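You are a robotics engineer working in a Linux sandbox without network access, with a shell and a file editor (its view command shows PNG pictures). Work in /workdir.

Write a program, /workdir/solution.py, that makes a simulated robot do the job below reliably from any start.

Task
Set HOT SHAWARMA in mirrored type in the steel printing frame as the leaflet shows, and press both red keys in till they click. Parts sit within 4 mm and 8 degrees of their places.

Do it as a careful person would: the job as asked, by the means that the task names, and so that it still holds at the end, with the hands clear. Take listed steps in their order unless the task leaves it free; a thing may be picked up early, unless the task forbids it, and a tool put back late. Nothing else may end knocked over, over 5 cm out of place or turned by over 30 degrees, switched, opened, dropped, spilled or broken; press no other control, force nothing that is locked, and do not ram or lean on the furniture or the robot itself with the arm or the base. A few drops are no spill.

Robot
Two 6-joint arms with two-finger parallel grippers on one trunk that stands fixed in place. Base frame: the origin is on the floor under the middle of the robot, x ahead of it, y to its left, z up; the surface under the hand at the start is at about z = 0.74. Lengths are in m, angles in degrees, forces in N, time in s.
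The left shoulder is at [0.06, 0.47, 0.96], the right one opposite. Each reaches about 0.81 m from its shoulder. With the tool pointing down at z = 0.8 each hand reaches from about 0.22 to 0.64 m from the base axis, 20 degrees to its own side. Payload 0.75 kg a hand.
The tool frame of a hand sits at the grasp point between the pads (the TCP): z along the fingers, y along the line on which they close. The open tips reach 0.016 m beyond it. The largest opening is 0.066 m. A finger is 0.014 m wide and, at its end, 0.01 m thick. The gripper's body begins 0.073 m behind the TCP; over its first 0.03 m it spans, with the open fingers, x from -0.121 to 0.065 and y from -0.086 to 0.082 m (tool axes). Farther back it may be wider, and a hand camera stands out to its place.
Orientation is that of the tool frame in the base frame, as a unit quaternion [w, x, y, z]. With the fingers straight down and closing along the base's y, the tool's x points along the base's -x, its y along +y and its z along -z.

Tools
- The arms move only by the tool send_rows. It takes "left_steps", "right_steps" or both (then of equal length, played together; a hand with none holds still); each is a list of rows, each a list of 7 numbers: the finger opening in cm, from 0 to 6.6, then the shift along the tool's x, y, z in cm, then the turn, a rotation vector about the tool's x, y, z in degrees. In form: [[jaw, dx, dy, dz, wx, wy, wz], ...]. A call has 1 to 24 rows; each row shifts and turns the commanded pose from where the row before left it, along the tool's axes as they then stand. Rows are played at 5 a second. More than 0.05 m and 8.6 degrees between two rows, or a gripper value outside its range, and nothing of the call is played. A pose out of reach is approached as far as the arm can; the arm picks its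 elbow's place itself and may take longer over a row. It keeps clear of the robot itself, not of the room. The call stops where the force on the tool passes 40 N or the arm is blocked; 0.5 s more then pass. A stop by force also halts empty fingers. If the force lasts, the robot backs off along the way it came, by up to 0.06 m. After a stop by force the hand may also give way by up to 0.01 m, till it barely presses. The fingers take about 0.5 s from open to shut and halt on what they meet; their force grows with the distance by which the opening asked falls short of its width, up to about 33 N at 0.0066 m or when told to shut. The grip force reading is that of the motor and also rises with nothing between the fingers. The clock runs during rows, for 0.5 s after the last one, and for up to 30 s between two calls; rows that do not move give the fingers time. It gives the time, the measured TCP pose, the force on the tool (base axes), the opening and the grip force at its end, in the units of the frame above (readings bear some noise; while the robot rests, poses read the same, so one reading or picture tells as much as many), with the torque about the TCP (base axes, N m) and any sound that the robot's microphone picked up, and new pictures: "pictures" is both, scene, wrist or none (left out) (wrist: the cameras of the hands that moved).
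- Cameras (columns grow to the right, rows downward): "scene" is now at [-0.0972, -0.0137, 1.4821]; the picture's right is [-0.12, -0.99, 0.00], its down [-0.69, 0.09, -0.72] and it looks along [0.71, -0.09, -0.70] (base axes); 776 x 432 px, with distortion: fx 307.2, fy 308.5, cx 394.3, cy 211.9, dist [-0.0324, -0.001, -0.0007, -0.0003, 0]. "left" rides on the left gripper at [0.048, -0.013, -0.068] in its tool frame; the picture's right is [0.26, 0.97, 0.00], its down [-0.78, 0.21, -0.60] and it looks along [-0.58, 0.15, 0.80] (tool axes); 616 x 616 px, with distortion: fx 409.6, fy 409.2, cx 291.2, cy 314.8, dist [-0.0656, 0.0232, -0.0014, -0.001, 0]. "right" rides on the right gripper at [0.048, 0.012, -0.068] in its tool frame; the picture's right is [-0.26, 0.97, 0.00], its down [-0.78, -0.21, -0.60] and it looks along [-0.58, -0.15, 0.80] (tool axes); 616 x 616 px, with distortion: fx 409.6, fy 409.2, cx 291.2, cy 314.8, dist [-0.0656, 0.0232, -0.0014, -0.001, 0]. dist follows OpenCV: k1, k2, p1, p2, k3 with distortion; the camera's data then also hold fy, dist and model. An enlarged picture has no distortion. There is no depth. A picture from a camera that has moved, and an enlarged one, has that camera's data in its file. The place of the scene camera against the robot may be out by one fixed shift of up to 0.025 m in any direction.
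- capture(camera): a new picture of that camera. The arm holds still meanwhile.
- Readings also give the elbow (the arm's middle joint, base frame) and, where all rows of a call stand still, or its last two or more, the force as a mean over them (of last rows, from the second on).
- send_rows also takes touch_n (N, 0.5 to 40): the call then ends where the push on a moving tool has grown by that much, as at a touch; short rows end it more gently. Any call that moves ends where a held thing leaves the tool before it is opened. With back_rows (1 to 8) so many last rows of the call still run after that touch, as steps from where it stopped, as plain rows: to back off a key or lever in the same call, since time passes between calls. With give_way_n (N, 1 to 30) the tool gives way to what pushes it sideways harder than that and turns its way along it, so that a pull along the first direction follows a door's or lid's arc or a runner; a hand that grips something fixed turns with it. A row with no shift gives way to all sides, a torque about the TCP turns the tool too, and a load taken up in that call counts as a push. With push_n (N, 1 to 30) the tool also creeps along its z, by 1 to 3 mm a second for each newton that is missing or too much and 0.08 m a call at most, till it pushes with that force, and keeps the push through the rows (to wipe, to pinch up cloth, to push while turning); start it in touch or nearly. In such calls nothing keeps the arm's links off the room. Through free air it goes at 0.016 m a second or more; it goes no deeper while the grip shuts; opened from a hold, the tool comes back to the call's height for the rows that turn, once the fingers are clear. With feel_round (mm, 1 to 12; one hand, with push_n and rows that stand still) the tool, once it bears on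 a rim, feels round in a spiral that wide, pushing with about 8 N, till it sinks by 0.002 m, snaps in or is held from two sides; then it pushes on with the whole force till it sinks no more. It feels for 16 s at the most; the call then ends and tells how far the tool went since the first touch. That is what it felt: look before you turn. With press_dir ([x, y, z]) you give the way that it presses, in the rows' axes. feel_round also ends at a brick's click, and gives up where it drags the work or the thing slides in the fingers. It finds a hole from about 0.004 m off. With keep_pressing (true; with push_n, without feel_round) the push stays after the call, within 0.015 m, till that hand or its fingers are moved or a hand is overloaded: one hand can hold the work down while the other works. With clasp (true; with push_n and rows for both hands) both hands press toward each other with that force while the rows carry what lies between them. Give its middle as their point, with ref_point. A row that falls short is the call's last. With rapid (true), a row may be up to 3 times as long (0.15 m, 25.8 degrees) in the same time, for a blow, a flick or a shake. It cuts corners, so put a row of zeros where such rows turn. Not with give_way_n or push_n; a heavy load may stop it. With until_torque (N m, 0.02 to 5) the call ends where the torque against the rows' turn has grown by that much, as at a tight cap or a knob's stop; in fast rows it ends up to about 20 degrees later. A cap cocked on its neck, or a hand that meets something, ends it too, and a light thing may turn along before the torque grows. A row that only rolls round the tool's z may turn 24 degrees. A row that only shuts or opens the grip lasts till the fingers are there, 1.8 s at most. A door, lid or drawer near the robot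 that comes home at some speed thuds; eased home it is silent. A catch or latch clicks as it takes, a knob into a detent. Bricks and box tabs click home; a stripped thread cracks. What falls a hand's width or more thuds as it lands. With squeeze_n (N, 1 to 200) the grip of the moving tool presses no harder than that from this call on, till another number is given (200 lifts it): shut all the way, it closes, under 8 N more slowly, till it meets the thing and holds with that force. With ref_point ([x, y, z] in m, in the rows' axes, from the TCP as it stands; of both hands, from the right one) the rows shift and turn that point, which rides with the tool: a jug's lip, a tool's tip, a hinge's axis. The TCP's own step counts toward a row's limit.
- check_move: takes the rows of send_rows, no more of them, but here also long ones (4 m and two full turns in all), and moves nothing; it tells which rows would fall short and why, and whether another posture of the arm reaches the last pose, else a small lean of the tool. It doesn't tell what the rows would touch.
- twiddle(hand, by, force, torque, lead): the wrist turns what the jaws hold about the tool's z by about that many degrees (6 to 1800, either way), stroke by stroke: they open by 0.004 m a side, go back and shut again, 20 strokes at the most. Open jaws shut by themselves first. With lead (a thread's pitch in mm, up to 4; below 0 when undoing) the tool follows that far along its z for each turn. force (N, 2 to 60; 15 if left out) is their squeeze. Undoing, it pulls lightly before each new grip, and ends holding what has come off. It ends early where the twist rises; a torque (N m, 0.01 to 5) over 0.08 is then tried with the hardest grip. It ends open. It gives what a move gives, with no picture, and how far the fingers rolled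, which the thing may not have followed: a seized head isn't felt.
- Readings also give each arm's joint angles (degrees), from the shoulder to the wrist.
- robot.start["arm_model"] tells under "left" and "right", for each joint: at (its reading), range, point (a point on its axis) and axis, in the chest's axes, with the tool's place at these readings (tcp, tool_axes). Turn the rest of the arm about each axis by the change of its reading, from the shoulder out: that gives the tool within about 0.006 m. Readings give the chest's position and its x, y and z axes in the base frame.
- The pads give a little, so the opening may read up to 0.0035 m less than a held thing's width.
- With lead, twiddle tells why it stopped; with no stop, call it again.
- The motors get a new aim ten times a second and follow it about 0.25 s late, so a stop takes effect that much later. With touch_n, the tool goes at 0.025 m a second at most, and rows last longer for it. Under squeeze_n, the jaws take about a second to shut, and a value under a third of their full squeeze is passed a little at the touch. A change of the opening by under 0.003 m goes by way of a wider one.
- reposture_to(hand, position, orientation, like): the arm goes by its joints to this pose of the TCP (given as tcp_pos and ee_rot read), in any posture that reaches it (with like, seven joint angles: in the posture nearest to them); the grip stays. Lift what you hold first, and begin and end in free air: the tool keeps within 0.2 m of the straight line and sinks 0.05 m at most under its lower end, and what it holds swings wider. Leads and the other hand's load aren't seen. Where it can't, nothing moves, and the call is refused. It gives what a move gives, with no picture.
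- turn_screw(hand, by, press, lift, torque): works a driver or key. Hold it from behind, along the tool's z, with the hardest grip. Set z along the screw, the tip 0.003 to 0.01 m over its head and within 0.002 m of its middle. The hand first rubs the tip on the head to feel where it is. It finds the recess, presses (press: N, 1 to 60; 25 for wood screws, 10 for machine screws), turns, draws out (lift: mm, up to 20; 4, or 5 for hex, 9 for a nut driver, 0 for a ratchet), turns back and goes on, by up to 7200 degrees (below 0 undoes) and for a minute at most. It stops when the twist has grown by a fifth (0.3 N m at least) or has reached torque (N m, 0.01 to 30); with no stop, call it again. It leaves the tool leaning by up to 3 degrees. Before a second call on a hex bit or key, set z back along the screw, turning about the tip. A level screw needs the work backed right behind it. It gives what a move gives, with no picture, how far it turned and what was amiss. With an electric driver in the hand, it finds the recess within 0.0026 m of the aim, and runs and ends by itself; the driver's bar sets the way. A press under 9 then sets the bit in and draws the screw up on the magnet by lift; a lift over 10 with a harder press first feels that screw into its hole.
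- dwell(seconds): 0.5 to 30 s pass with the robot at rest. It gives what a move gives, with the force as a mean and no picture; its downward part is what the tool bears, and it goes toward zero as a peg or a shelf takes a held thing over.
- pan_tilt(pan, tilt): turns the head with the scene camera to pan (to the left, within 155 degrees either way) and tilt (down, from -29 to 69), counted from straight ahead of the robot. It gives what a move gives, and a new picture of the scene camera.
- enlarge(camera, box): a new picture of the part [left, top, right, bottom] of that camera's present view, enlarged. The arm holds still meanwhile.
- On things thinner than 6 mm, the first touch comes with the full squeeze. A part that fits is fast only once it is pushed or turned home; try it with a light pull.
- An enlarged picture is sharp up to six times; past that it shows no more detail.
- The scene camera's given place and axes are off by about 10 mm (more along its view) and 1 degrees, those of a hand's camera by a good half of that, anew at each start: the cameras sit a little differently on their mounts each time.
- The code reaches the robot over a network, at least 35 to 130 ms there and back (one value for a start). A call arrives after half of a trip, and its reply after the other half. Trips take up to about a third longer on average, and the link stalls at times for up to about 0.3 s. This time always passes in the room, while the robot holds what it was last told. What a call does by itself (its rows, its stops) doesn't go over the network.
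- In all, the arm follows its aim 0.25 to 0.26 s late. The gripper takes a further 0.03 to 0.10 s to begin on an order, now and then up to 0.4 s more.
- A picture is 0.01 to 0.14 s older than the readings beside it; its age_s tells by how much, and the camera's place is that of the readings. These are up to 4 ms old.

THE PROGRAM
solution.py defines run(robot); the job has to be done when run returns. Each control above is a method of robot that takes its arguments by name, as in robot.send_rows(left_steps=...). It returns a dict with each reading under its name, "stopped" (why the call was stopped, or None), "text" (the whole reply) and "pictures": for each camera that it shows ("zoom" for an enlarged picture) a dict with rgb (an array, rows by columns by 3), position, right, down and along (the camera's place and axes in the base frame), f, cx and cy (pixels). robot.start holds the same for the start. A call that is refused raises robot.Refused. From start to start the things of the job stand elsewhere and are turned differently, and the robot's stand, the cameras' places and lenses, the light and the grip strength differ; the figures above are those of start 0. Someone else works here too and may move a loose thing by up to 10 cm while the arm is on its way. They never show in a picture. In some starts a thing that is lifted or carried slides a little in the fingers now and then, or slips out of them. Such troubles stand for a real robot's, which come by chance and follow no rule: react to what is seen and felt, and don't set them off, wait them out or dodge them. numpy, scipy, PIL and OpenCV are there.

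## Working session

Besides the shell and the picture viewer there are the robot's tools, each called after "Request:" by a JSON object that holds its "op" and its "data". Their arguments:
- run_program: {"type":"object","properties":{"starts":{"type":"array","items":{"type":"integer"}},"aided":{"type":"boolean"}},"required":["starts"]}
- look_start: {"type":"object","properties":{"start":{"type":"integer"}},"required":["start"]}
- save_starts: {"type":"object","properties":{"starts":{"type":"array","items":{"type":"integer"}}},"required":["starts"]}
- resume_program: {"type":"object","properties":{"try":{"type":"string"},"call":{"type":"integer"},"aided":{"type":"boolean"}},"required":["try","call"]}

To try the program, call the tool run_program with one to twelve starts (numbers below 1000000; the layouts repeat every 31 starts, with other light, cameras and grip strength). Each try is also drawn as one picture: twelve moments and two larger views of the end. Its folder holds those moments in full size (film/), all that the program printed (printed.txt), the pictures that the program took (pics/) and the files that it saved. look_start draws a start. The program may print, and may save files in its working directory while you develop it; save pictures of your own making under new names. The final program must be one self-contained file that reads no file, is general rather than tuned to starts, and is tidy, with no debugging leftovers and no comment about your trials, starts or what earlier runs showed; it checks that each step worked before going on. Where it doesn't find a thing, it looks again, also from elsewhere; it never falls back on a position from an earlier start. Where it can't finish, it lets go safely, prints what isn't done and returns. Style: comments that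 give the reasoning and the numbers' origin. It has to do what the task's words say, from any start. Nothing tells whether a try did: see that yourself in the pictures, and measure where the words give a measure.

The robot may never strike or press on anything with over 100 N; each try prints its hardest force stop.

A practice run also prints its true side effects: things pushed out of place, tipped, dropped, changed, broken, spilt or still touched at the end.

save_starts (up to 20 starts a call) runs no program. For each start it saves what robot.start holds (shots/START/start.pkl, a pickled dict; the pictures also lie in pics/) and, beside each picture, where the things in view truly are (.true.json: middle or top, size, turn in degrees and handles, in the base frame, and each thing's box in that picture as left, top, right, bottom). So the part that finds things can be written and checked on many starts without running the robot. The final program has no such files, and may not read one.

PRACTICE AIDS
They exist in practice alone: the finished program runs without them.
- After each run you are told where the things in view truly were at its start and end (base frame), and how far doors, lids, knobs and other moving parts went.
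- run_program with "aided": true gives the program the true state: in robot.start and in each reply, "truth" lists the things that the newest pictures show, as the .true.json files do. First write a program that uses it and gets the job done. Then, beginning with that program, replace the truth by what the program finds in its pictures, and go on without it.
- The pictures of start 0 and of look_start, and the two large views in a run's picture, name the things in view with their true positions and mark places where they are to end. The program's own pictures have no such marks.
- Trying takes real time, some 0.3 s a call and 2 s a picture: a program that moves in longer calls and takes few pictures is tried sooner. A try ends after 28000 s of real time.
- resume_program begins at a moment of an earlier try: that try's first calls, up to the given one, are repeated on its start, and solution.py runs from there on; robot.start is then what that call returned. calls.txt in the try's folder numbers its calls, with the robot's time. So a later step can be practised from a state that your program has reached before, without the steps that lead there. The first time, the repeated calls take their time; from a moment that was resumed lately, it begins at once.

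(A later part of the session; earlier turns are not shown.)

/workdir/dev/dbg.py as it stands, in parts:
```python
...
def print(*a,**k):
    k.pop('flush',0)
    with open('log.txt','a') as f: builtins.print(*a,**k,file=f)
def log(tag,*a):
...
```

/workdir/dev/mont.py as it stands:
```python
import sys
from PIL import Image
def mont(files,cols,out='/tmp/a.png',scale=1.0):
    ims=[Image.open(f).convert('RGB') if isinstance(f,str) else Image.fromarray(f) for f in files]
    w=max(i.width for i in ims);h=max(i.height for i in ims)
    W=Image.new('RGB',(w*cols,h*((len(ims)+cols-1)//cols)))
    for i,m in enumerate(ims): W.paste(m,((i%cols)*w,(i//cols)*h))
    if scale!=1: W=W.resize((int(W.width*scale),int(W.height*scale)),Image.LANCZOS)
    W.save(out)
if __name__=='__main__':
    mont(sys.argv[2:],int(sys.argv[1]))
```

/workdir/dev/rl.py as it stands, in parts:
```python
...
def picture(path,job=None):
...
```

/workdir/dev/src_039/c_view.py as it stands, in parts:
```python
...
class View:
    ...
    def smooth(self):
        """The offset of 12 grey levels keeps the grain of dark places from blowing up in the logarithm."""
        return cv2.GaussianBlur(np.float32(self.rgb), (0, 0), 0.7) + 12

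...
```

Request:
{"op": "run_program", "data": {"starts": [24,25,26,27,28,29,30]}}

```text
start 24: the program ran to its end; ended at 624 s after 472 calls; force stops 0; side effects: none; picture: runs/039_start24/film.png
truly, at the start (base frame, m): steel printing frame middle [0.293, -0.057, 0.749], turned -83.0 degrees; yellow spacing bar middle [0.397, -0.231, 0.746], turned -170.0 degrees; spit picture block middle [0.433, 0.006, 0.752], turned -140.0 degrees; letter h block middle [0.547, -0.082, 0.752], turned -124.0 degrees; letter o block middle [0.606, 0.161, 0.752], turned 155.0 degrees; letter t block middle [0.537, 0.054, 0.752], turned -170.0 degrees; spit picture block middle [0.404, -0.136, 0.752], turned 22.0 degrees; letter s block middle [0.393, -0.065, 0.752], turned -112.0 degrees; letter h block middle [0.347, 0.166, 0.752], turned -80.0 degrees; letter a block middle [0.362, 0.111, 0.752], turned 102.0 degrees; letter w block middle [0.562, -0.242, 0.752], turned -177.0 degrees; letter a block middle [0.415, -0.29, 0.752], turned -161.0 degrees; letter r block middle [0.623, -0.169, 0.752], turned -85.0 degrees; letter m block middle [0.539, -0.141, 0.752], turned 32.0 degrees; letter a block middle [0.483, 0.122, 0.752], turned -24.0 degrees; red locking key middle [0.429, 0.155, 0.75], turned -74.0 degrees
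truly, at the end (base frame, m): steel printing frame middle [0.293, -0.057, 0.749], turned -83.0 degrees; yellow spacing bar middle [0.293, -0.058, 0.752], turned -83.0 degrees; spit picture block middle [0.311, -0.009, 0.758], turned -83.0 degrees; letter h block middle [0.277, -0.124, 0.758], turned -83.0 degrees; letter o block middle [0.317, -0.061, 0.758], turned 97.0 degrees; letter t block middle [0.315, -0.044, 0.758], turned -83.0 degrees; spit picture block middle [0.323, -0.115, 0.758], turned 97.0 degrees; letter s block middle [0.279, -0.14, 0.758], turned -83.0 degrees; letter h block middle [0.32, -0.079, 0.758], turned -83.0 degrees; letter a block middle [0.263, 0.003, 0.758], turned -83.0 degrees; letter w block middle [0.273, -0.081, 0.758], turned -83.0 degrees; letter a block middle [0.275, -0.105, 0.758], turned -83.0 degrees; letter r block middle [0.267, -0.04, 0.758], turned -83.0 degrees; letter m block middle [0.265, -0.019, 0.758], turned -83.0 degrees; letter a block middle [0.27, -0.058, 0.758], turned -83.0 degrees; red locking key middle [0.307, 0.027, 0.756], turned -84.0 degrees
The forme is set and both keys have clicked.

start 25: the program ran to its end; ended at 712 s after 546 calls; force stops 0; side effects: none; picture: runs/039_start25/film.png
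truly, at the start (base frame, m): steel printing frame middle [0.275, 0.022, 0.749], turned -92.0 degrees; yellow spacing bar middle [0.311, -0.114, 0.746], turned -1.0 degrees; spit picture block middle [0.443, 0.132, 0.752], turned 116.0 degrees; letter h block middle [0.384, -0.188, 0.752], turned 148.0 degrees; letter o block middle [0.52, 0.191, 0.752], turned 72.0 degrees; letter t block middle [0.62, 0.015, 0.752], turned -41.0 degrees; spit picture block middle [0.597, 0.08, 0.752], turned 71.0 degrees; letter s block middle [0.53, 0.041, 0.752], turned 42.0 degrees; letter h block middle [0.478, 0.06, 0.752], turned -41.0 degrees; letter a block middle [0.42, 0.035, 0.752], turned 152.0 degrees; letter w block middle [0.567, 0.291, 0.752], turned -159.0 degrees; letter a block middle [0.378, -0.071, 0.752], turned -161.0 degrees; letter r block middle [0.477, -0.121, 0.752], turned 26.0 degrees; letter m block middle [0.433, 0.312, 0.752], turned 164.0 degrees; letter a block middle [0.246, 0.204, 0.752], turned 139.0 degrees; red locking key middle [0.303, 0.205, 0.75], turned -156.0 degrees
truly, at the end (base frame, m): steel printing frame middle [0.275, 0.021, 0.749], turned -92.0 degrees; yellow spacing bar middle [0.276, 0.021, 0.752], turned 88.0 degrees; spit picture block middle [0.297, -0.041, 0.758], turned 88.0 degrees; letter h block middle [0.298, -0.004, 0.758], turned 88.0 degrees; letter o block middle [0.299, 0.015, 0.758], turned -92.0 degrees; letter t block middle [0.299, 0.032, 0.758], turned -92.0 degrees; spit picture block middle [0.3, 0.067, 0.758], turned -92.0 degrees; letter s block middle [0.25, -0.059, 0.758], turned 88.0 degrees; letter h block middle [0.251, -0.042, 0.758], turned -92.0 degrees; letter a block middle [0.253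, 0.024, 0.758], turned -92.0 degrees; letter w block middle [0.252, 0.001, 0.758], turned -92.0 degrees; letter a block middle [0.251, -0.023, 0.758], turned -92.0 degrees; letter r block middle [0.253, 0.043, 0.758], turned -92.0 degrees; letter m block middle [0.254, 0.063, 0.758], turned -92.0 degrees; letter a block middle [0.255, 0.085, 0.758], turned -92.0 degrees; red locking key middle [0.301, 0.102, 0.756], turned 88.0 degrees
Trouble: the H does not stand as it seemed to
The forme is set and both keys have clicked.

start 26: the program ran to its end; ended at 768 s after 577 calls; force stops 0; side effects: none; picture: runs/039_start26/film.png
truly, at the start (base frame, m): steel printing frame middle [0.291, -0.011, 0.749], turned -80.0 degrees; yellow spacing bar middle [0.352, -0.214, 0.746], turned 10.0 degrees; spit picture block middle [0.437, 0.029, 0.752], turned -166.0 degrees; letter h block middle [0.502, -0.21, 0.752], turned 22.0 degrees; letter o block middle [0.406, -0.151, 0.752], turned 55.0 degrees; letter t block middle [0.578, -0.017, 0.752], turned 5.0 degrees; spit picture block middle [0.538, -0.079, 0.752], turned 129.0 degrees; letter s block middle [0.337, 0.144, 0.752], turned -142.0 degrees; letter h block middle [0.393, -0.074, 0.752], turned -29.0 degrees; letter a block middle [0.268, 0.134, 0.752], turned -29.0 degrees; letter w block middle [0.504, 0.113, 0.752], turned 72.0 degrees; letter a block middle [0.326, -0.285, 0.752], turned -64.0 degrees; letter r block middle [0.575, 0.069, 0.752], turned 110.0 degrees; letter m block middle [0.606, -0.122, 0.752], turned -110.0 degrees; letter a block middle [0.499, 0.029, 0.752], turned 167.0 degrees; red locking key middle [0.546, 0.247, 0.75], turned -37.0 degrees
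truly, at the end (base frame, m): steel printing frame middle [0.291, -0.011, 0.749], turned -80.0 degrees; yellow spacing bar middle [0.292, -0.011, 0.752], turned 100.0 degrees; spit picture block middle [0.326, -0.067, 0.758], turned 100.0 degrees; letter h block middle [0.28, -0.078, 0.758], turned 100.0 degrees; letter o block middle [0.316, -0.013, 0.758], turned 101.0 degrees; letter t block middle [0.313, 0.004, 0.758], turned -79.0 degrees; spit picture block middle [0.306, 0.038, 0.758], turned -79.0 degrees; letter s block middle [0.283, -0.095, 0.758], turned 100.0 degrees; letter h block middle [0.319, -0.031, 0.758], turned -80.0 degrees; letter a block middle [0.268, -0.013, 0.758], turned -80.0 degrees; letter w block middle [0.272, -0.036, 0.758], turned -80.0 degrees; letter a block middle [0.276, -0.06, 0.758], turned -80.0 degrees; letter r block middle [0.264, 0.005, 0.758], turned -80.0 degrees; letter m block middle [0.261, 0.025, 0.758], turned -80.0 degrees; letter a block middle [0.257, 0.047, 0.758], turned -80.0 degrees; red locking key middle [0.3, 0.074, 0.756], turned -80.0 degrees
Trouble: the fingers do not get down beside the A
The forme is set and both keys have clicked.

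start 27: the program ran to its end; ended at 707 s after 520 calls; force stops 0; side effects: none; picture: runs/039_start27/film.png
truly, at the start (base frame, m): steel printing frame middle [0.299, -0.012, 0.749], turned -87.0 degrees; yellow spacing bar middle [0.363, -0.176, 0.746], turned 4.0 degrees; spit picture block middle [0.543, 0.008, 0.752], turned -34.0 degrees; letter h block middle [0.61, -0.156, 0.752], turned -72.0 degrees; letter o block middle [0.527, -0.171, 0.752], turned 98.0 degrees; letter t block middle [0.503, -0.231, 0.752], turned -132.0 degrees; spit picture block middle [0.374, 0.252, 0.752], turned -117.0 degrees; letter s block middle [0.31, -0.234, 0.752], turned -168.0 degrees; letter h block middle [0.559, 0.288, 0.752], turned 48.0 degrees; letter a block middle [0.263, 0.239, 0.752], turned -92.0 degrees; letter w block middle [0.573, -0.091, 0.752], turned 93.0 degrees; letter a block middle [0.531, 0.184, 0.752], turned -49.0 degrees; letter r block middle [0.6, 0.126, 0.752], turned 5.0 degrees; letter m block middle [0.521, 0.127, 0.752], turned -113.0 degrees; letter a block middle [0.443, 0.125, 0.752], turned 129.0 degrees; red locking key middle [0.403, -0.014, 0.75], turned -1.0 degrees
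truly, at the end (base frame, m): steel printing frame middle [0.299, -0.012, 0.749], turned -87.0 degrees; yellow spacing bar middle [0.3, -0.013, 0.752], turned 93.0 degrees; spit picture block middle [0.321, 0.035, 0.758], turned -87.0 degrees; letter h block middle [0.279, -0.078, 0.758], turned -87.0 degrees; letter o block middle [0.323, -0.017, 0.758], turned 93.0 degrees; letter t block middle [0.322, 0.0, 0.758], turned -87.0 degrees; spit picture block middle [0.326, -0.072, 0.758], turned 93.0 degrees; letter s block middle [0.28, -0.095, 0.758], turned -87.0 degrees; letter h block middle [0.324, -0.036, 0.758], turned 93.0 degrees; letter a block middle [0.272, 0.049, 0.758], turned -87.0 degrees; letter w block middle [0.277, -0.035, 0.758], turned -87.0 degrees; letter a block middle [0.278, -0.059, 0.758], turned -87.0 degrees; letter r block middle [0.275, 0.007, 0.758], turned -87.0 degrees; letter m block middle [0.274, 0.027, 0.758], turned -87.0 degrees; letter a block middle [0.276, -0.012, 0.758], turned -87.0 degrees; red locking key middle [0.272, 0.068, 0.756], turned 93.0 degrees
Trouble: the A does not stand as it seemed to
The forme is set and both keys have clicked.

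start 28: the program ran to its end; ended at 750 s after 566 calls; force stops 0; side effects: none; picture: runs/039_start28/film.png
truly, at the start (base frame, m): steel printing frame middle [0.343, -0.046, 0.749], turned -98.0 degrees; yellow spacing bar middle [0.309, -0.215, 0.746], turned -4.0 degrees; spit picture block middle [0.57, 0.094, 0.752], turned 170.0 degrees; letter h block middle [0.52, -0.247, 0.752], turned 177.0 degrees; letter o block middle [0.242, 0.083, 0.752], turned -92.0 degrees; letter t block middle [0.39, 0.097, 0.752], turned 6.0 degrees; spit picture block middle [0.423, 0.146, 0.752], turned 1.0 degrees; letter s block middle [0.406, 0.197, 0.752], turned -18.0 degrees; letter h block middle [0.571, 0.017, 0.752], turned 15.0 degrees; letter a block middle [0.482, -0.18, 0.752], turned -39.0 degrees; letter w block middle [0.31, -0.272, 0.752], turned -151.0 degrees; letter a block middle [0.626, -0.261, 0.752], turned -68.0 degrees; letter r block middle [0.567, -0.053, 0.752], turned -97.0 degrees; letter m block middle [0.587, 0.228, 0.752], turned 25.0 degrees; letter a block middle [0.529, 0.201, 0.752], turned 138.0 degrees; red locking key middle [0.506, 0.053, 0.75], turned -42.0 degrees
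truly, at the end (base frame, m): steel printing frame middle [0.343, -0.046, 0.749], turned -98.0 degrees; yellow spacing bar middle [0.343, -0.047, 0.752], turned -98.0 degrees; spit picture block middle [0.358, -0.11, 0.758], turned 82.0 degrees; letter h block middle [0.363, -0.074, 0.758], turned -98.0 degrees; letter o block middle [0.365, -0.056, 0.758], turned -98.0 degrees; letter t block middle [0.368, -0.039, 0.758], turned -98.0 degrees; spit picture block middle [0.372, -0.004, 0.758], turned -98.0 degrees; letter s block middle [0.309, -0.124, 0.758], turned -98.0 degrees; letter h block middle [0.311, -0.107, 0.758], turned -98.0 degrees; letter a block middle [0.313, -0.088, 0.758], turned -98.0 degrees; letter w block middle [0.316, -0.065, 0.758], turned -98.0 degrees; letter a block middle [0.328, 0.019, 0.758], turned -98.0 degrees; letter r block middle [0.322, -0.023, 0.758], turned -98.0 degrees; letter m block middle [0.326, -0.003, 0.758], turned -98.0 degrees; letter a block middle [0.32, -0.041, 0.758], turned -98.0 degrees; red locking key middle [0.331, 0.038, 0.756], turned -97.0 degrees
The forme is set and both keys have clicked.

start 29: the program ran to its end; ended at 1261 s after 961 calls; force stops 0; side effects: none; picture: runs/039_start29/film.png
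truly, at the start (base frame, m): steel printing frame middle [0.345, -0.009, 0.749], turned -79.0 degrees; yellow spacing bar middle [0.366, -0.169, 0.746], turned 12.0 degrees; spit picture block middle [0.577, 0.13, 0.752], turned -128.0 degrees; letter h block middle [0.624, 0.22, 0.752], turned 76.0 degrees; letter o block middle [0.471, 0.268, 0.752], turned 53.0 degrees; letter t block middle [0.585, -0.038, 0.752], turned 28.0 degrees; spit picture block middle [0.433, 0.17, 0.752], turned -94.0 degrees; letter s block middle [0.47, -0.109, 0.752], turned -42.0 degrees; letter h block middle [0.7, -0.249, 0.752], turned -5.0 degrees; letter a block middle [0.519, -0.136, 0.752], turned 10.0 degrees; letter w block middle [0.584, -0.235, 0.752], turned -85.0 degrees; letter a block middle [0.451, -0.038, 0.752], turned 33.0 degrees; letter r block middle [0.311, -0.244, 0.752], turned 99.0 degrees; letter m block middle [0.489, 0.089, 0.752], turned 76.0 degrees; letter a block middle [0.332, 0.249, 0.752], turned 168.0 degrees; red locking key middle [0.383, 0.262, 0.75], turned 106.0 degrees
truly, at the end (base frame, m): steel printing frame middle [0.345, -0.009, 0.749], turned -79.0 degrees; yellow spacing bar middle [0.366, -0.169, 0.746], turned 12.0 degrees; spit picture block middle [0.577, 0.13, 0.752], turned -128.0 degrees; letter h block middle [0.624, 0.22, 0.752], turned 76.0 degrees; letter o block middle [0.471, 0.268, 0.752], turned 53.0 degrees; letter t block middle [0.585, -0.038, 0.752], turned 28.0 degrees; spit picture block middle [0.433, 0.17, 0.752], turned -94.0 degrees; letter s block middle [0.47, -0.109, 0.752], turned -42.0 degrees; letter h block middle [0.7, -0.249, 0.752], turned -5.0 degrees; letter a block middle [0.519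, -0.136, 0.752], turned 10.0 degrees; letter w block middle [0.584, -0.235, 0.752], turned -85.0 degrees; letter a block middle [0.451, -0.038, 0.752], turned 33.0 degrees; letter r block middle [0.311, -0.244, 0.752], turned 99.0 degrees; letter m block middle [0.489, 0.089, 0.752], turned 76.0 degrees; letter a block middle [0.332, 0.249, 0.752], turned 168.0 degrees; red locking key middle [0.383, 0.262, 0.75], turned 106.0 degrees
Trouble: no bar is to be seen
Trouble: no bar is to be seen
Trouble: no bar is to be seen
Trouble: no bar is to be seen
Trouble: no bar is to be seen
Trouble: no bar is to be seen
Trouble: no bar is to be seen
Trouble: no bar is to be seen
Trouble: no bar is to be seen
Trouble: no bar is to be seen
Trouble: no bar is to be seen
Trouble: no bar is to be seen
Trouble: no bar is to be seen
Trouble: no bar is to be seen
Trouble: no bar is to be seen
Trouble: no bar is to be seen
Trouble: no bar is to be seen
Trouble: no bar is to be seen
Trouble: no bar is to be seen
Trouble: no bar is to be seen
Not done: setting the bar, setting the spit, setting the H, setting the O, setting the T, setting the spit, setting the S, setting the H, setting the A, setting the W, setting the A, setting the R, setting the M, setting the A, setting the key, setting the key, pressing a key, pressing a key

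start 30: the program ran to its end; ended at 697 s after 517 calls; force stops 0; side effects: none; picture: runs/039_start30/film.png
truly, at the start (base frame, m): steel printing frame middle [0.293, -0.073, 0.749], turned -98.0 degrees; yellow spacing bar middle [0.322, -0.241, 0.746], turned 12.0 degrees; spit picture block middle [0.469, 0.026, 0.752], turned 112.0 degrees; letter h block middle [0.617, -0.119, 0.752], turned 99.0 degrees; letter o block middle [0.417, 0.015, 0.752], turned -177.0 degrees; letter t block middle [0.423, -0.14, 0.752], turned -160.0 degrees; spit picture block middle [0.553, 0.246, 0.752], turned 110.0 degrees; letter s block middle [0.336, 0.076, 0.752], turned 2.0 degrees; letter h block middle [0.309, 0.134, 0.752], turned -101.0 degrees; letter a block middle [0.588, 0.071, 0.752], turned 74.0 degrees; letter w block middle [0.544, -0.023, 0.752], turned 96.0 degrees; letter a block middle [0.512, -0.276, 0.752], turned -19.0 degrees; letter r block middle [0.645, 0.231, 0.752], turned -143.0 degrees; letter m block middle [0.378, 0.188, 0.752], turned 179.0 degrees; letter a block middle [0.462, 0.192, 0.752], turned -160.0 degrees; red locking key middle [0.402, -0.033, 0.75], turned -165.0 degrees
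truly, at the end (base frame, m): steel printing frame middle [0.293, -0.073, 0.749], turned -98.0 degrees; yellow spacing bar middle [0.293, -0.074, 0.752], turned 82.0 degrees; spit picture block middle [0.308, -0.137, 0.758], turned 82.0 degrees; letter h block middle [0.261, -0.133, 0.758], turned 82.0 degrees; letter o block middle [0.316, -0.083, 0.758], turned 82.0 degrees; letter t block middle [0.318, -0.066, 0.758], turned -98.0 degrees; spit picture block middle [0.323, -0.031, 0.758], turned -98.0 degrees; letter s block middle [0.259, -0.15, 0.758], turned -98.0 degrees; letter h block middle [0.313, -0.101, 0.758], turned 82.0 degrees; letter a block middle [0.279, -0.008, 0.758], turned -98.0 degrees; letter w block middle [0.267, -0.091, 0.758], turned -98.0 degrees; letter a block middle [0.264, -0.114, 0.758], turned -98.0 degrees; letter r block middle [0.273, -0.05, 0.758], turned -98.0 degrees; letter m block middle [0.276, -0.029, 0.758], turned -98.0 degrees; letter a block middle [0.27, -0.068, 0.758], turned -98.0 degrees; red locking key middle [0.282, 0.011, 0.756], turned -98.0 degrees
The forme is set and both keys have clicked.
```

```bash
cd /workdir; ls runs/039_start29/pics/*.png | head -80 | xargs -n1 basename | tr '\n' ' '; cat src/d_search.py
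```

```text
000_left.png 000_right.png 000_scene.png 001_scene.png 007_zoom.png 008_zoom.png 009_zoom.png 010_zoom.png 011_zoom.png 012_zoom.png 013_zoom.png 015_zoom.png 016_zoom.png 017_zoom.png 018_zoom.png 019_zoom.png 021_zoom.png 022_zoom.png 023_zoom.png 024_zoom.png 027_right.png 029_right.png 032_right.png 034_right.png 037_right.png 039_right.png 042_right.png 045_right.png 052_left.png 054_left.png 057_left.png 060_left.png 063_left.png 066_left.png 069_left.png 072_left.png 077_zoom.png 078_zoom.png 079_zoom.png 080_zoom.png 081_zoom.png 082_zoom.png 083_zoom.png 084_zoom.png 086_zoom.png 089_right.png 091_right.png 093_right.png 096_right.png 098_right.png 1002_right.png 1006_left.png 1008_left.png 100_right.png 1010_left.png 1012_left.png 1014_left.png 1016_left.png 1018_left.png 102_right.png 105_right.png 109_left.png 112_left.png 114_left.png 116_left.png 118_left.png 121_left.png 123_left.png 125_left.png 127_left.png 131_zoom.png 132_zoom.png 133_zoom.png 134_zoom.png 135_zoom.png 136_zoom.png 137_zoom.png 138_zoom.png 139_zoom.png 142_right.png 
# ----------------------------------------------------------------------------
# Searching a picture for parts
# ----------------------------------------------------------------------------

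FIELD = np.array([(0.19, -0.6), (0.74, 0.6)])    # the part of the table that the hands can work on
FACE_CELL = 1.4 * MM    # fine enough for strokes 3.4 mm wide


class Thing:
    """A part as last seen: its name, its pose in the world and how well it matched."""

    def __init__(self, name, T, score=1.0):
        self.name, self.T, self.score = name, T, score

    @property
    def at(self):
        return self.T[:3, 3]

    @property
    def middle(self):
        return apply(self.T, SIZE[self.name][2] / 2 * UP)


def on_table(x, y, yaw):
    return shift(x, y, TABLE) @ spin(z=yaw)


def stencil(layers, yaw, cell, radius):
    """Outlines (in m) with their values, turned by yaw, as a small square image."""
    n, fine = int(np.ceil(radius / cell)), 4
    image = np.zeros(((2 * n + 1) * fine,) * 2, np.float32)
    for outline, value in layers:
        cells = (np.array(outline) @ turn(yaw * UP)[:2, :2].T / cell + n + 0.5) * fine - 0.5
        cv2.fillPoly(image, [np.int32(np.round(cells * 16))], value, shift=4)
    return cv2.resize(image, (2 * n + 1,) * 2, interpolation=cv2.INTER_AREA)


def rectangle(half, centre=(0, 0)):
    return np.array([(1, 1), (1, -1), (-1, -1), (-1, 1)]) * half + centre


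@functools.cache
def face_stencils(name):
    """The brightness of a block's face and the patch it covers, a column for every 7.5 degrees."""
    half = SIZE[name][:2] / 2
    layers = [(rectangle(2 * half), 0.35), (rectangle(half), 1.0)]
    layers += [(np.array(outline) * MM, float(k > 0)) for k, outline in enumerate(TYPE[name][1:])]
    yaws = np.arange(0, 180 if name in SAME_BOTH_WAYS else 360, 7.5) * DEG
    radius = np.hypot(*half) + 2 * MM
    masks = np.array([stencil([(rectangle(half + 2 * MM), 1.0)], yaw, FACE_CELL, radius).ravel() for yaw in yaws]).T
    faces = np.array([cv2.GaussianBlur(stencil(layers, yaw, FACE_CELL, radius), (0, 0), 0.6).ravel() for yaw in yaws]).T
    faces = masks * (faces - (faces * masks).sum(0) / masks.sum(0))
    return yaws, faces / np.linalg.norm(faces, axis=0), masks


def correlate(image, kernel):
    return cv2.filter2D(image, -1, kernel, borderType=cv2.BORDER_CONSTANT)


def settle_on_table(view, name, T, slack):
    """Lays a part's edges over a rough find. `slack` allows for the camera's own tilt and height."""
    seen = inv(view.T) @ T
    reach = np.clip(2.5 * MM * view.f[0] / seen[2, 3], 3, 14)
    fit = fit_part(view, name, seen, spread([3, 3, 0], [0, 0, 6]) + slack, reach)
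    return Thing(name, view.T @ fit.T, fit.share if fit.good(0) else 0.0)


def find_type(view, low, high, slack):
    """All letter and picture blocks that stand face up between two corners of the table."""
    grid = Grid(np.subtract(low[:2], 0.035), np.add(high[:2], 0.035), FACE_CELL)
    blur = 0.4 * grid.cell * view.f[0] / max(view.T[2, 3] - TABLE, 0.05)
    light = view.plan(view.light(blur), grid, TABLE + SHOULDER + MM, 1.5)
    woody = cv2.blur(view.plan(view.wood & (view.hidden == 0), grid, TABLE + SHOULDER), (15, 15)) > 0.25
    pad = 25
    rows, cols = np.nonzero(woody[pad:-pad, pad:-pad]) + np.array([[pad], [pad]])
    scores, yaws = np.zeros((2, len(TYPE), *light.shape), np.float32)
    for k, name in enumerate(TYPE):
        turns, faces, masks = face_stencils(name)
        side, area = round(len(faces) ** 0.5), masks.sum(0)
        windows = np.lib.stride_tricks.sliding_window_view(light, (side, side))
        for i in range(0, len(rows), 500):
            r, c = rows[i:i + 500], cols[i:i + 500]
            patches = windows[r - side // 2, c - side // 2].reshape(len(r), -1)
            variance = (patches * patches) @ masks - (patches @ masks) ** 2 / area
            match = patches @ faces / np.sqrt(np.maximum(variance, 0) + 0.01 * area)
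            scores[k, r, c], yaws[k, r, c] = match.max(1), turns[match.argmax(1)]
    best = scores.max(0)
    found = []
    for row, col in np.argwhere((best > 0.5) & (best == cv2.dilate(best, np.ones((15, 15))))):
        for k, name in enumerate(TYPE):
            score = scores[k, row - 3:row + 4, col - 3:col + 4]
            if score.max() > best[row, col] - 0.1:
                i, j = np.add(np.unravel_index(score.argmax(), score.shape), (row - 3, col - 3))
                thing = settle_on_table(view, name, on_table(grid.xs[j], grid.ys[i], yaws[k, i, j]), slack)
                if thing.score > 0.4:
                    thing.score = (thing.score + score.max()) / 2
                    found.append(thing)
    return without_doubles(found)


def without_doubles(things):
    """Two things cannot stand in one place: the better match stays."""
    kept = []
    for thing in sorted(things, key=lambda t: -t.score):
        if not any(overlap(thing, other) for other in kept):
            kept.append(thing)
    return kept


def overlap(a, b):
    def within(one, other):
        return np.all(np.abs((one.middle - other.middle) @ other.T[:3, :3]) < SIZE[other.name] / 2 + 3 * MM)
    return "frame" not in (a.name, b.name) and (within(a, b) or within(b, a))


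def blobs(view, mask, low, high, z):
    """Each patch of the mask between two corners of the table, as seen from above at height z."""
    grid = Grid(low, high, 1 * MM)
    plan = np.uint8(view.plan(mask & (view.hidden == 0), grid, z) > 0.5)
    plan = cv2.morphologyEx(plan, cv2.MORPH_OPEN, np.ones((3, 3)))
    for contour in cv2.findContours(plan, cv2.RETR_EXTERNAL, cv2.CHAIN_APPROX_NONE)[0]:
        yield np.float32(contour[:, 0] * grid.cell + grid.low)


def match_outline(view, name, outline, z):
    """The pose in which a box best casts this outline on the plane at height z, and their overlap."""
    def middle(polygon):
        m = cv2.moments(np.float32(polygon / MM))
        return np.array([m["m10"], m["m01"]]) / max(m["m00"], 1e-6) * MM

    eye, hull = view.T[:3, 3], cv2.convexHull(outline)[:, 0]
    area, centre = cv2.contourArea(outline / MM), middle(hull)
    best = (0.0, None)
    for yaw in np.arange(0, 180, 2 if name == "bar" else 6) * DEG:
        T = on_table(*centre, yaw)
        rays = apply(T, corners(name)) - eye
        cast = cv2.convexHull(np.float32((eye + rays * (z - eye[2]) / rays[:, 2:])[:, :2]))[:, 0]
        move = centre - middle(cast)
        common = cv2.intersectConvexConvex(np.float32((cast + move) / MM), np.float32(hull / MM))[0]
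        hull_area = cv2.contourArea(hull / MM)
        score = common / (cv2.contourArea(cast / MM) + hull_area - common) * area / hull_area
        if score > best[0]:
            best = (score, shift(*move) @ T)
    return best


def find_plain(view, name, low, high, slack):
    """Keys or the bar, by their colour and outline."""
    z = TABLE + SIZE[name][2] / 2
    top = SIZE[name][0] * SIZE[name][1] / MM ** 2
    found = []
    for outline in blobs(view, view.red if name == "key" else view.yellow, low, high, z):
        if 0.6 * top < cv2.contourArea(outline / MM) < 5 * top:
            score, T = match_outline(view, name, outline, z)
            if score > 0.65:
                thing = settle_on_table(view, name, T, slack)
                if thing.score > 0.5:
                    thing.score = (thing.score + score) / 2
                    found.append(thing)
    return found


def find_parts(view, slack):
    """Everything that stands upright on the table in this picture, and is wholly in it."""
    return (find_type(view, *FIELD, slack) + find_plain(view, "key", *FIELD, slack)
            + find_plain(view, "bar", *FIELD, slack))


def find_frame(view, low, high):
    """A rough pose of the frame: a rectangle that is not table, ringed by table, red at one end."""
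    grid = Grid(low, high, 3 * MM)
    visible = view.hidden == 0
    solid = view.plan(cv2.blur(np.float32((0.5 - view.table) * visible), (3, 3)), grid, TABLE + 0.7 * RIM)
    red = view.plan(cv2.blur(np.float32(view.red & visible), (3, 3)), grid, TABLE + RIM)
    body = [(rectangle(FRAME_HALF + 14 * MM), -1.0), (rectangle(FRAME_HALF), 1.0), (rectangle(BED_HALF), 0.2)]
    marks = [(rectangle(MARK_HALF + 2 * MM, (MARK_X, y)), 1.0) for y in (-LINE_Y, LINE_Y)]
    best = (0.0, None)
    for yaw in np.arange(0, 360, 4) * DEG:
        kernels = [stencil(layers, yaw, grid.cell, 0.14) for layers in (body, marks)]
        shape, marked = (correlate(image, k / np.abs(k).sum()) for image, k in zip((solid, red), kernels))
        score = 2 * shape + np.minimum(marked, 0.4)
        row, col = np.unravel_index(score.argmax(), score.shape)
        if score[row, col] > best[0]:
            best = (score[row, col], on_table(grid.xs[col], grid.ys[row], yaw))
    return Thing("frame", best[1], best[0]) if best[0] > 0.6 else None
```

```bash
cd /workdir && P=runs/039_start29/pics; python3 dev/mont.py 3 $P/077_zoom.png $P/078_zoom.png $P/079_zoom.png $P/098_right.png $P/100_right.png $P/102_right.png
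```

```text
(no output)
```

View /tmp/a.png

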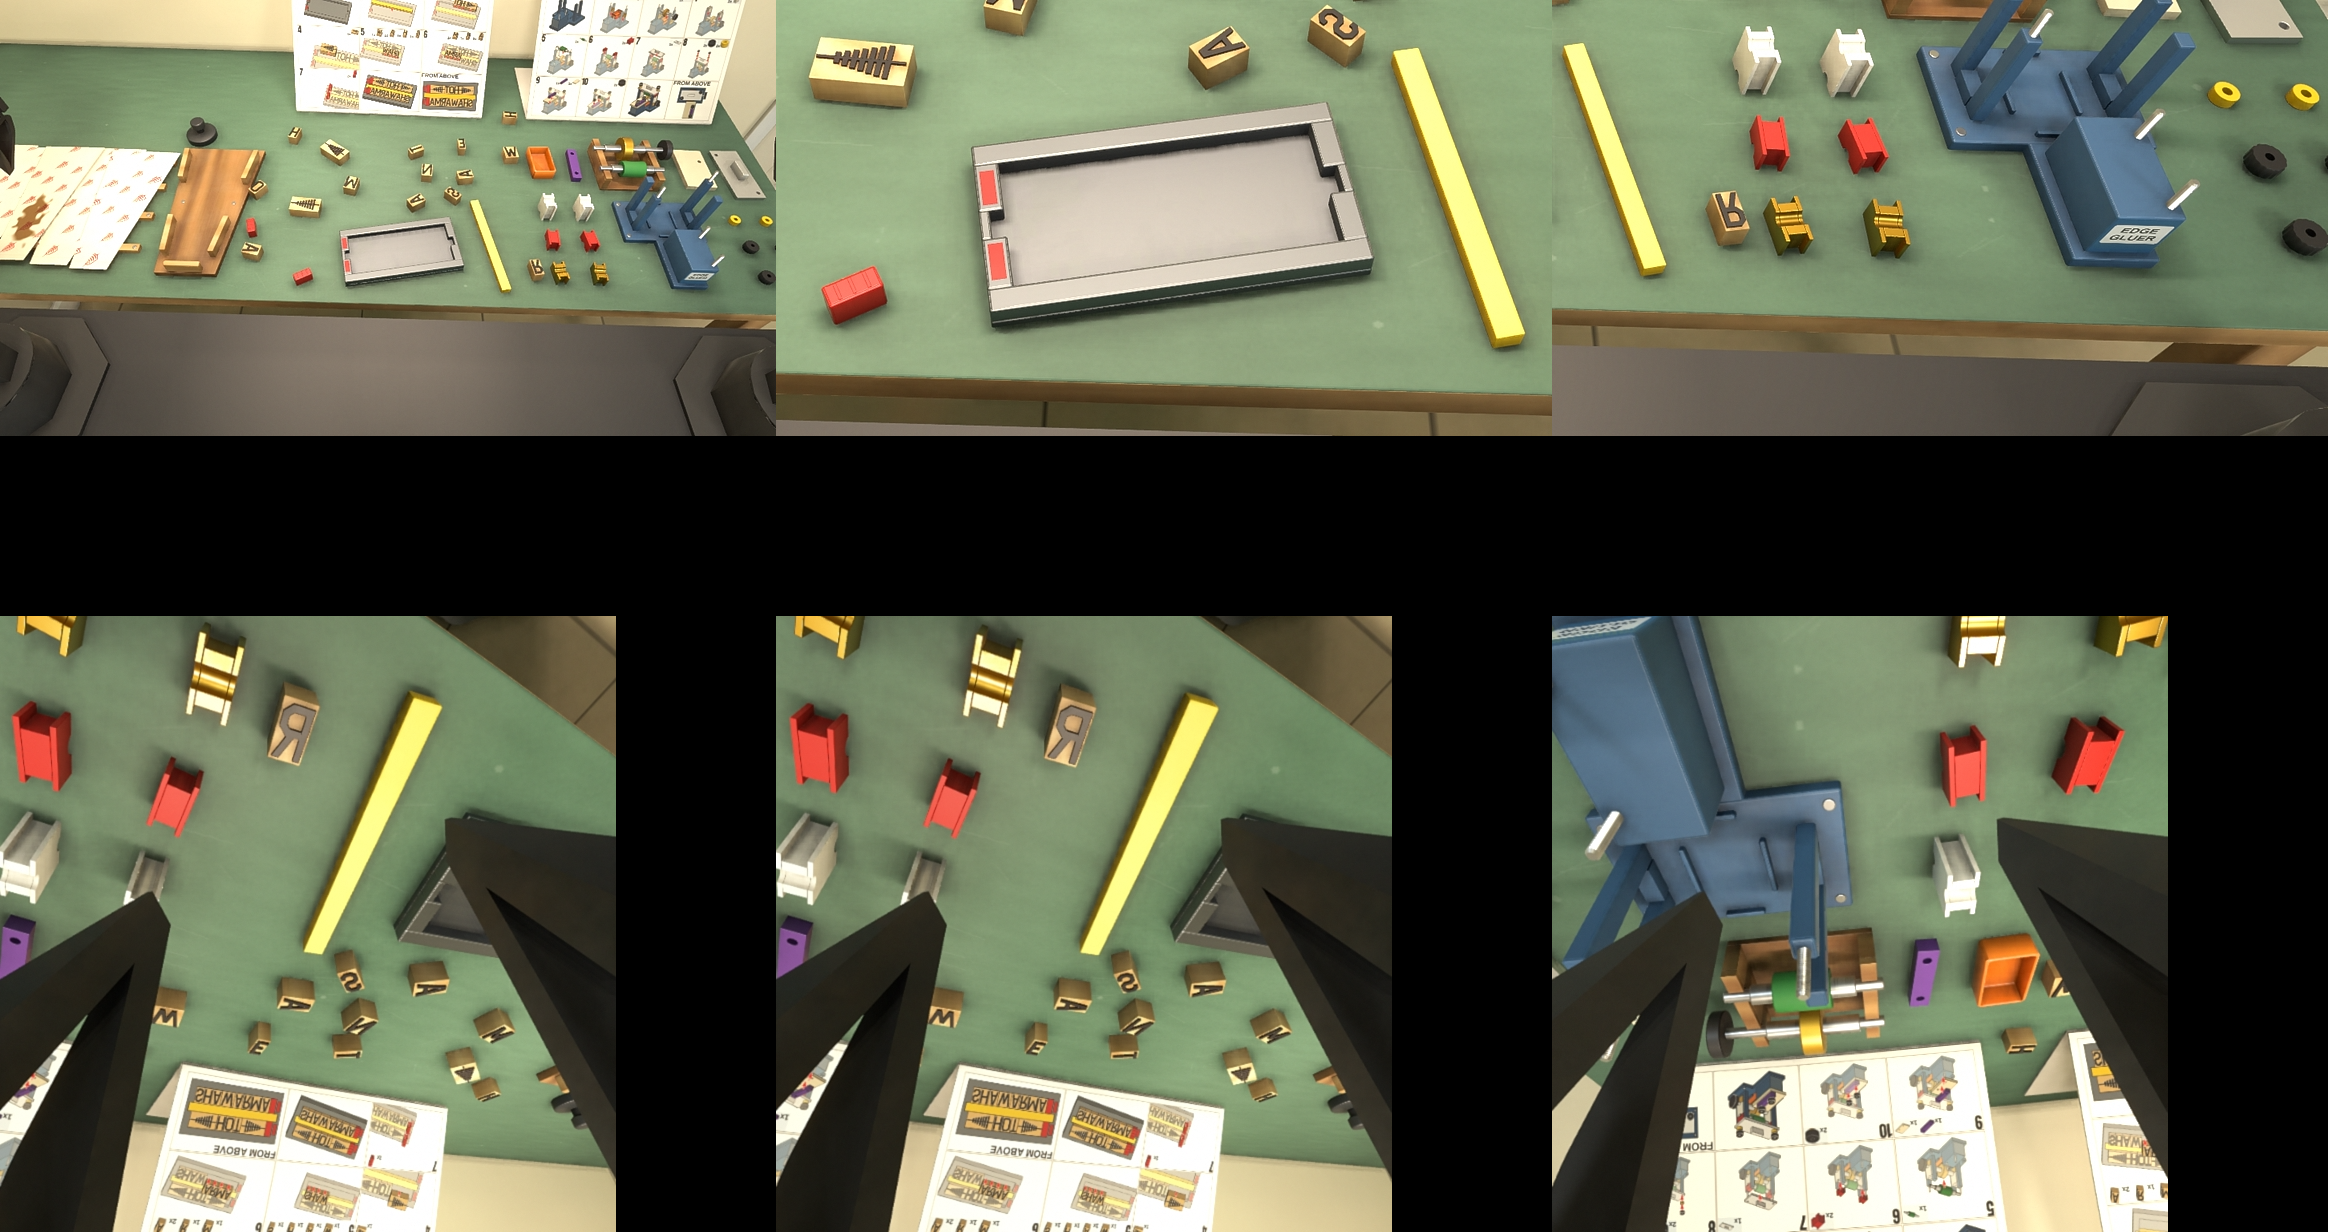

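```bash
cd /workdir && export PYTHONPATH=dev:$PYTHONPATH && cat > dev/col1.py <<'E'
from rl import *
P='/workdir/runs/039_start29/pics/'
ims=[]
for f,pts in (('077_zoom',[(488,240),(500,270)]),('078_zoom',[(650,120),(700,250),(85,60)]),('098_right',[(400,130),(350,250),(215,40)])):
    v=picture(P+f+'.png');L=np.log(v.smooth())-v.balance
    for x,y in pts: print(f,v.rgb[y,x],np.exp(v.balance).round(),'rg %.2f gb %.2f'%(L[y,x,0]-L[y,x,1],L[y,x,1]-L[y,x,2]),v.yellow[y,x],v.wood[y,x],v.table[y,x],v.white[y,x])
    m=np.zeros_like(v.rgb);m[v.table]=(0,90,0);m[v.wood]=(150,100,40);m[v.red]=(255,0,0);m[v.yellow]=(255,255,0);m[v.white]=(255,255,255)
    cv2.imwrite('/tmp/m_%s.png'%f,m[...,::-1])
E
python3 dev/col1.py; python3 dev/mont.py 3 /tmp/m_077_zoom.png /tmp/m_078_zoom.png /tmp/m_098_right.png; sed -n 1,14p src/c_view.py; grep -n "yellow\|\.wood\|\.red\|\.table\|\.white\|glare" src/*.py | grep -v "^src/c_view.py:3[0-9]"
```

```text
077_zoom [255 255 149] [145. 169. 128.] rg 0.15 gb 0.23 False True False False
077_zoom [255 255 145] [145. 169. 128.] rg 0.15 gb 0.25 False True False False
078_zoom [255 255 156] [166. 189. 146.] rg 0.13 gb 0.20 False False False False
078_zoom [255 255 148] [166. 189. 146.] rg 0.13 gb 0.25 False True False False
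078_zoom [109  96  82] [166. 189. 146.] rg 0.25 gb -0.12 False False False False
098_right [255 252 126] [136. 162. 122.] rg 0.19 gb 0.36 True False False False
098_right [255 255 147] [136. 162. 122.] rg 0.18 gb 0.24 False True False False
098_right [253 254 168] [136. 162. 122.] rg 0.17 gb 0.10 False False False False

# ----------------------------------------------------------------------------
# Pictures
# ----------------------------------------------------------------------------

# Logarithms of colour ratios change little with shade. Ink and the bar are told by brightness too,
# as wood and yellow go white when overexposed. Beside each channel is the least fall per pixel
# that counts as an edge, some three times the grain.
CHANNELS = ["wood", "ink", "red", "yellow", "steel", "bright"]
MIX = np.array([[1, -0.5, -0.5], [1.5, 0, -1], [1, -1, 0], [1, 0.3, -0.6], [0.5, -1, 0.5], [0.33, 0.33, 0.33]])
LEAST_FALL = np.array([0.035, 0.04, 0.06, 0.04, 0.012, 0.04])


class View:
src/b_model.py:138:        edges.add_box(SIZE[name], eye, "red" if name == "key" else "yellow", bevel=(0.6 if name == "key" else 0.2) * MM)
src/c_view.py:7:# as wood and yellow go white when overexposed. Beside each channel is the least fall per pixel
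src/c_view.py:9:CHANNELS = ["wood", "ink", "red", "yellow", "steel", "bright"]
src/c_view.py:40:        self.white = (np.abs(rg - 0.2) < 0.15) & (np.abs(gb + 0.1) < 0.2) & (g > 0.35)
src/c_view.py:199:        edges.add((end * x, -y, z), (end * x, y, z), (end, 0, 0), "yellow")
src/d_search.py:74:    woody = cv2.blur(view.plan(view.wood & (view.hidden == 0), grid, TABLE + SHOULDER), (15, 15)) > 0.25
src/d_search.py:153:    for outline in blobs(view, view.red if name == "key" else view.yellow, low, high, z):
src/d_search.py:174:    solid = view.plan(cv2.blur(np.float32((0.5 - view.table) * visible), (3, 3)), grid, TABLE + 0.7 * RIM)
src/d_search.py:175:    red = view.plan(cv2.blur(np.float32(view.red & visible), (3, 3)), grid, TABLE + RIM)
src/g_space.py:44:        depth = np.where(cv2.erode(np.uint8(view.table), np.ones((3, 3))), np.inf, 0)
src/g_space.py:62:        paper = np.uint8(view.plan(view.white, self.grid, TABLE) > 0.5) * (self.grid.xs > 0.52)
src/g_stray.py:44:        seen = np.select([view.wood, view.red, view.yellow, view.table], [WOOD, RED, YELLOW, BARE], GREY)[rows, columns]
src/g_stray.py:54:        # Wood, yellow and steel look alike in glare, though steel takes on no colour; red keeps its hue.
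src/g_stray.py:56:        glare = view.glare[rows, columns] & (name != "key") & ((seen != own) | (known != GREY))
src/g_stray.py:57:        seen[glare], known[glare & (known != BARE)] = own, own
```

View /tmp/a.png

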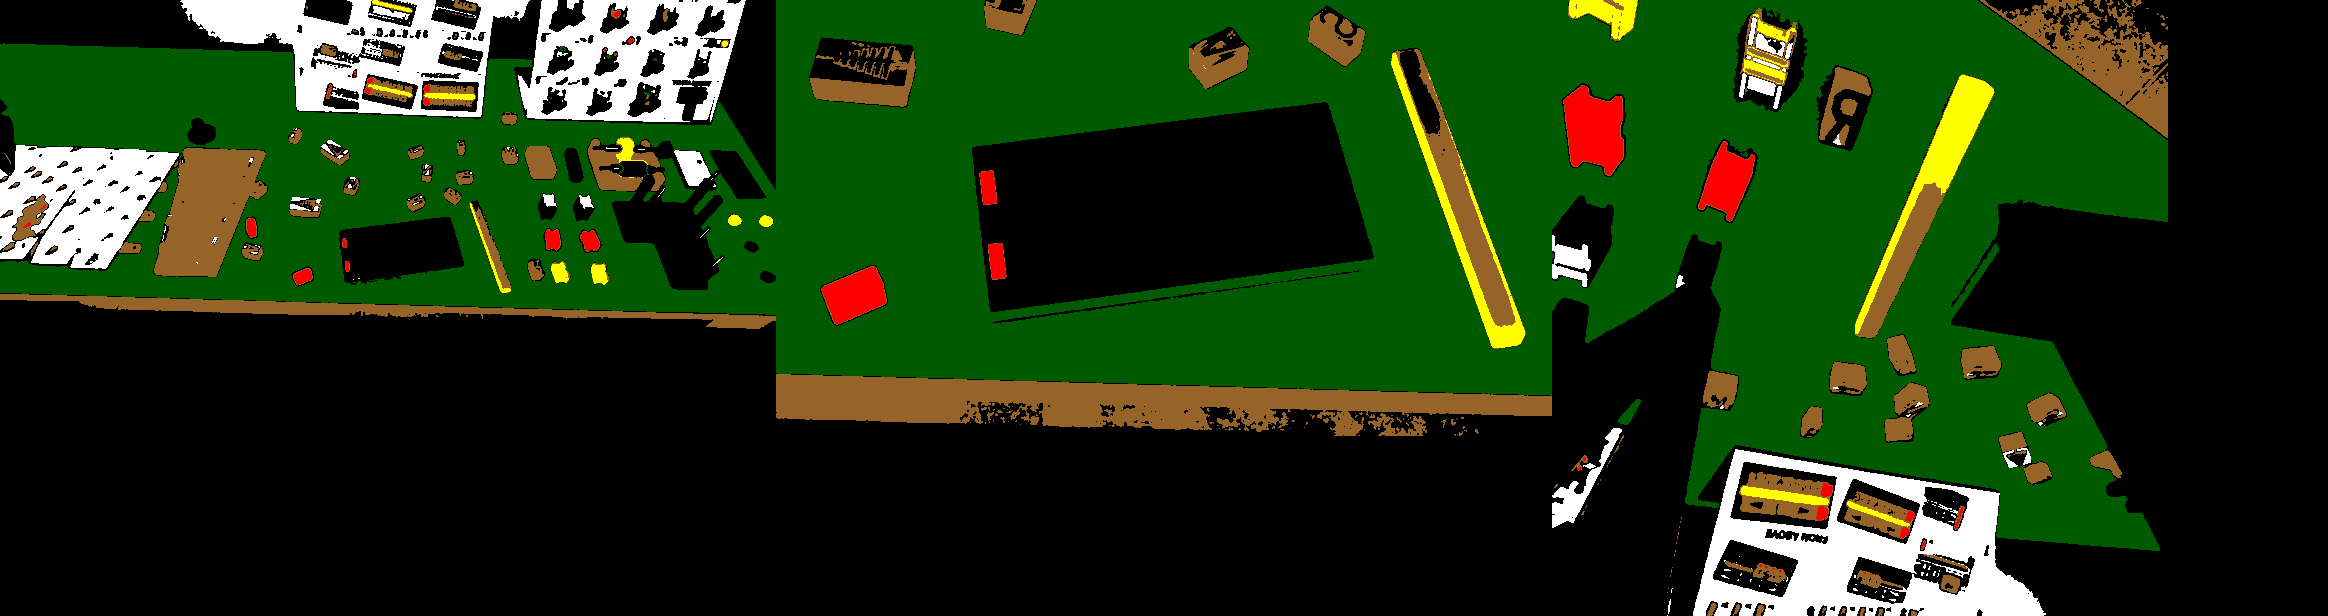

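Request:
{"op": "save_starts", "data": {"starts": [1000,1001,1002,1003,1004,1005,1006,1007,1008,1009,1010,1011,1012,1013,1014,1015,1016,1017,1018,1019]}}

```text
shots/1000: start.pkl, pics/000_scene.true.json, pics/000_right.true.json, pics/000_left.true.json
shots/1001: start.pkl, pics/000_scene.true.json, pics/000_right.true.json, pics/000_left.true.json
shots/1002: start.pkl, pics/000_scene.true.json, pics/000_right.true.json, pics/000_left.true.json
shots/1003: start.pkl, pics/000_scene.true.json, pics/000_right.true.json, pics/000_left.true.json
shots/1004: start.pkl, pics/000_scene.true.json, pics/000_right.true.json, pics/000_left.true.json
shots/1005: start.pkl, pics/000_scene.true.json, pics/000_right.true.json, pics/000_left.true.json
shots/1006: start.pkl, pics/000_scene.true.json, pics/000_right.true.json, pics/000_left.true.json
shots/1007: start.pkl, pics/000_scene.true.json, pics/000_right.true.json, pics/000_left.true.json
shots/1008: start.pkl, pics/000_scene.true.json, pics/000_right.true.json, pics/000_left.true.json
shots/1009: start.pkl, pics/000_scene.true.json, pics/000_right.true.json, pics/000_left.true.json
shots/1010: start.pkl, pics/000_scene.true.json, pics/000_right.true.json, pics/000_left.true.json
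shots/1011: start.pkl, pics/000_scene.true.json, pics/000_right.true.json, pics/000_left.true.json
shots/1012: start.pkl, pics/000_scene.true.json, pics/000_right.true.json, pics/000_left.true.json
shots/1013: start.pkl, pics/000_scene.true.json, pics/000_right.true.json, pics/000_left.true.json
shots/1014: start.pkl, pics/000_scene.true.json, pics/000_right.true.json, pics/000_left.true.json
shots/1015: start.pkl, pics/000_scene.true.json, pics/000_right.true.json, pics/000_left.true.json
shots/1016: start.pkl, pics/000_scene.true.json, pics/000_right.true.json, pics/000_left.true.json
shots/1017: start.pkl, pics/000_scene.true.json, pics/000_right.true.json, pics/000_left.true.json
shots/1018: start.pkl, pics/000_scene.true.json, pics/000_right.true.json, pics/000_left.true.json
shots/1019: start.pkl, pics/000_scene.true.json, pics/000_right.true.json, pics/000_left.true.json
```

```bash
cd /workdir; ls shots | tr '\n' ' '; ls shots/1000 shots/1000/pics; head -c 1200 shots/1000/pics/000_scene.true.json; df -h . | tail -1
```

```text
0 1 10 1000 1001 1002 1003 1004 1005 1006 1007 1008 1009 1010 1011 1012 1013 1014 1015 1016 1017 1018 1019 11 12 13 14 15 2 3 4 5 6 7 8 9 shots/1000:
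pics
start.pkl

shots/1000/pics:
000_left.json
000_left.png
000_left.true.json
000_right.json
000_right.png
000_right.true.json
000_scene.json
000_scene.png
000_scene.true.json
{"time_s": 0.0, "things": [{"name": "steel printing frame", "centre": [0.273, -0.052, 0.749], "size": [0.206, 0.106, 0.018], "yaw": -86.0, "tilt": 0, "foot_top_z": [0.74, 0.758], "box": [400, 219, 505, 270]}, {"name": "yellow spacing bar", "centre": [0.353, -0.209, 0.746], "size": [0.193, 0.016, 0.012], "yaw": 13.0, "tilt": 0, "foot_top_z": [0.74, 0.752], "box": [508, 180, 543, 259]}, {"name": "spit picture block", "centre": [0.41, -0.123, 0.752], "size": [0.055, 0.03, 0.023], "yaw": -19.0, "tilt": 0, "foot_top_z": [0.74, 0.763], "box": [473, 178, 495, 206]}, {"name": "letter h block", "centre": [0.578, -0.008, 0.752], "size": [0.018, 0.03, 0.023], "yaw": -74.0, "tilt": 0, "foot_top_z": [0.74, 0.763], "box": [431, 126, 441, 141]}, {"name": "letter o block", "centre": [0.482, -0.174, 0.752], "size": [0.019, 0.03, 0.023], "yaw": 147.0, "tilt": 0, "foot_top_z": [0.74, 0.763], "box": [497, 160, 514, 177]}, {"name": "letter t block", "centre": [0.403, -0.062, 0.752], "size": [0.015, 0.03, 0.023], "yaw": 102.0, "tilt": 0, "foot_top_z": [0.74, 0.763], "box": [452, 183, 462, 201]}, {"name": "spit picture block", "centre": [0.36, 0.121, 0.752], "size": [0.055, 0.03, 0.023], "yaw": -102.0, "/dev/vda        252G  8.9G   73G  11% /
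```

Request:
{"op": "save_starts", "data": {"starts": [1020,1021,1022,1023,1024,1025,1026,1027,1028,1029,1030,1031,1032,1033,1034,1035,1036,1037,1038,1039]}}

```text
shots/1020: start.pkl, pics/000_scene.true.json, pics/000_right.true.json, pics/000_left.true.json
shots/1021: start.pkl, pics/000_scene.true.json, pics/000_right.true.json, pics/000_left.true.json
shots/1022: start.pkl, pics/000_scene.true.json, pics/000_right.true.json, pics/000_left.true.json
shots/1023: start.pkl, pics/000_scene.true.json, pics/000_right.true.json, pics/000_left.true.json
shots/1024: start.pkl, pics/000_scene.true.json, pics/000_right.true.json, pics/000_left.true.json
shots/1025: start.pkl, pics/000_scene.true.json, pics/000_right.true.json, pics/000_left.true.json
shots/1026: start.pkl, pics/000_scene.true.json, pics/000_right.true.json, pics/000_left.true.json
shots/1027: start.pkl, pics/000_scene.true.json, pics/000_right.true.json, pics/000_left.true.json
shots/1028: start.pkl, pics/000_scene.true.json, pics/000_right.true.json, pics/000_left.true.json
shots/1029: start.pkl, pics/000_scene.true.json, pics/000_right.true.json, pics/000_left.true.json
shots/1030: start.pkl, pics/000_scene.true.json, pics/000_right.true.json, pics/000_left.true.json
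shots/1031: start.pkl, pics/000_scene.true.json, pics/000_right.true.json, pics/000_left.true.json
shots/1032: start.pkl, pics/000_scene.true.json, pics/000_right.true.json, pics/000_left.true.json
shots/1033: start.pkl, pics/000_scene.true.json, pics/000_right.true.json, pics/000_left.true.json
shots/1034: start.pkl, pics/000_scene.true.json, pics/000_right.true.json, pics/000_left.true.json
shots/1035: start.pkl, pics/000_scene.true.json, pics/000_right.true.json, pics/000_left.true.json
shots/1036: start.pkl, pics/000_scene.true.json, pics/000_right.true.json, pics/000_left.true.json
shots/1037: start.pkl, pics/000_scene.true.json, pics/000_right.true.json, pics/000_left.true.json
shots/1038: start.pkl, pics/000_scene.true.json, pics/000_right.true.json, pics/000_left.true.json
shots/1039: start.pkl, pics/000_scene.true.json, pics/000_right.true.json, pics/000_left.true.json
```

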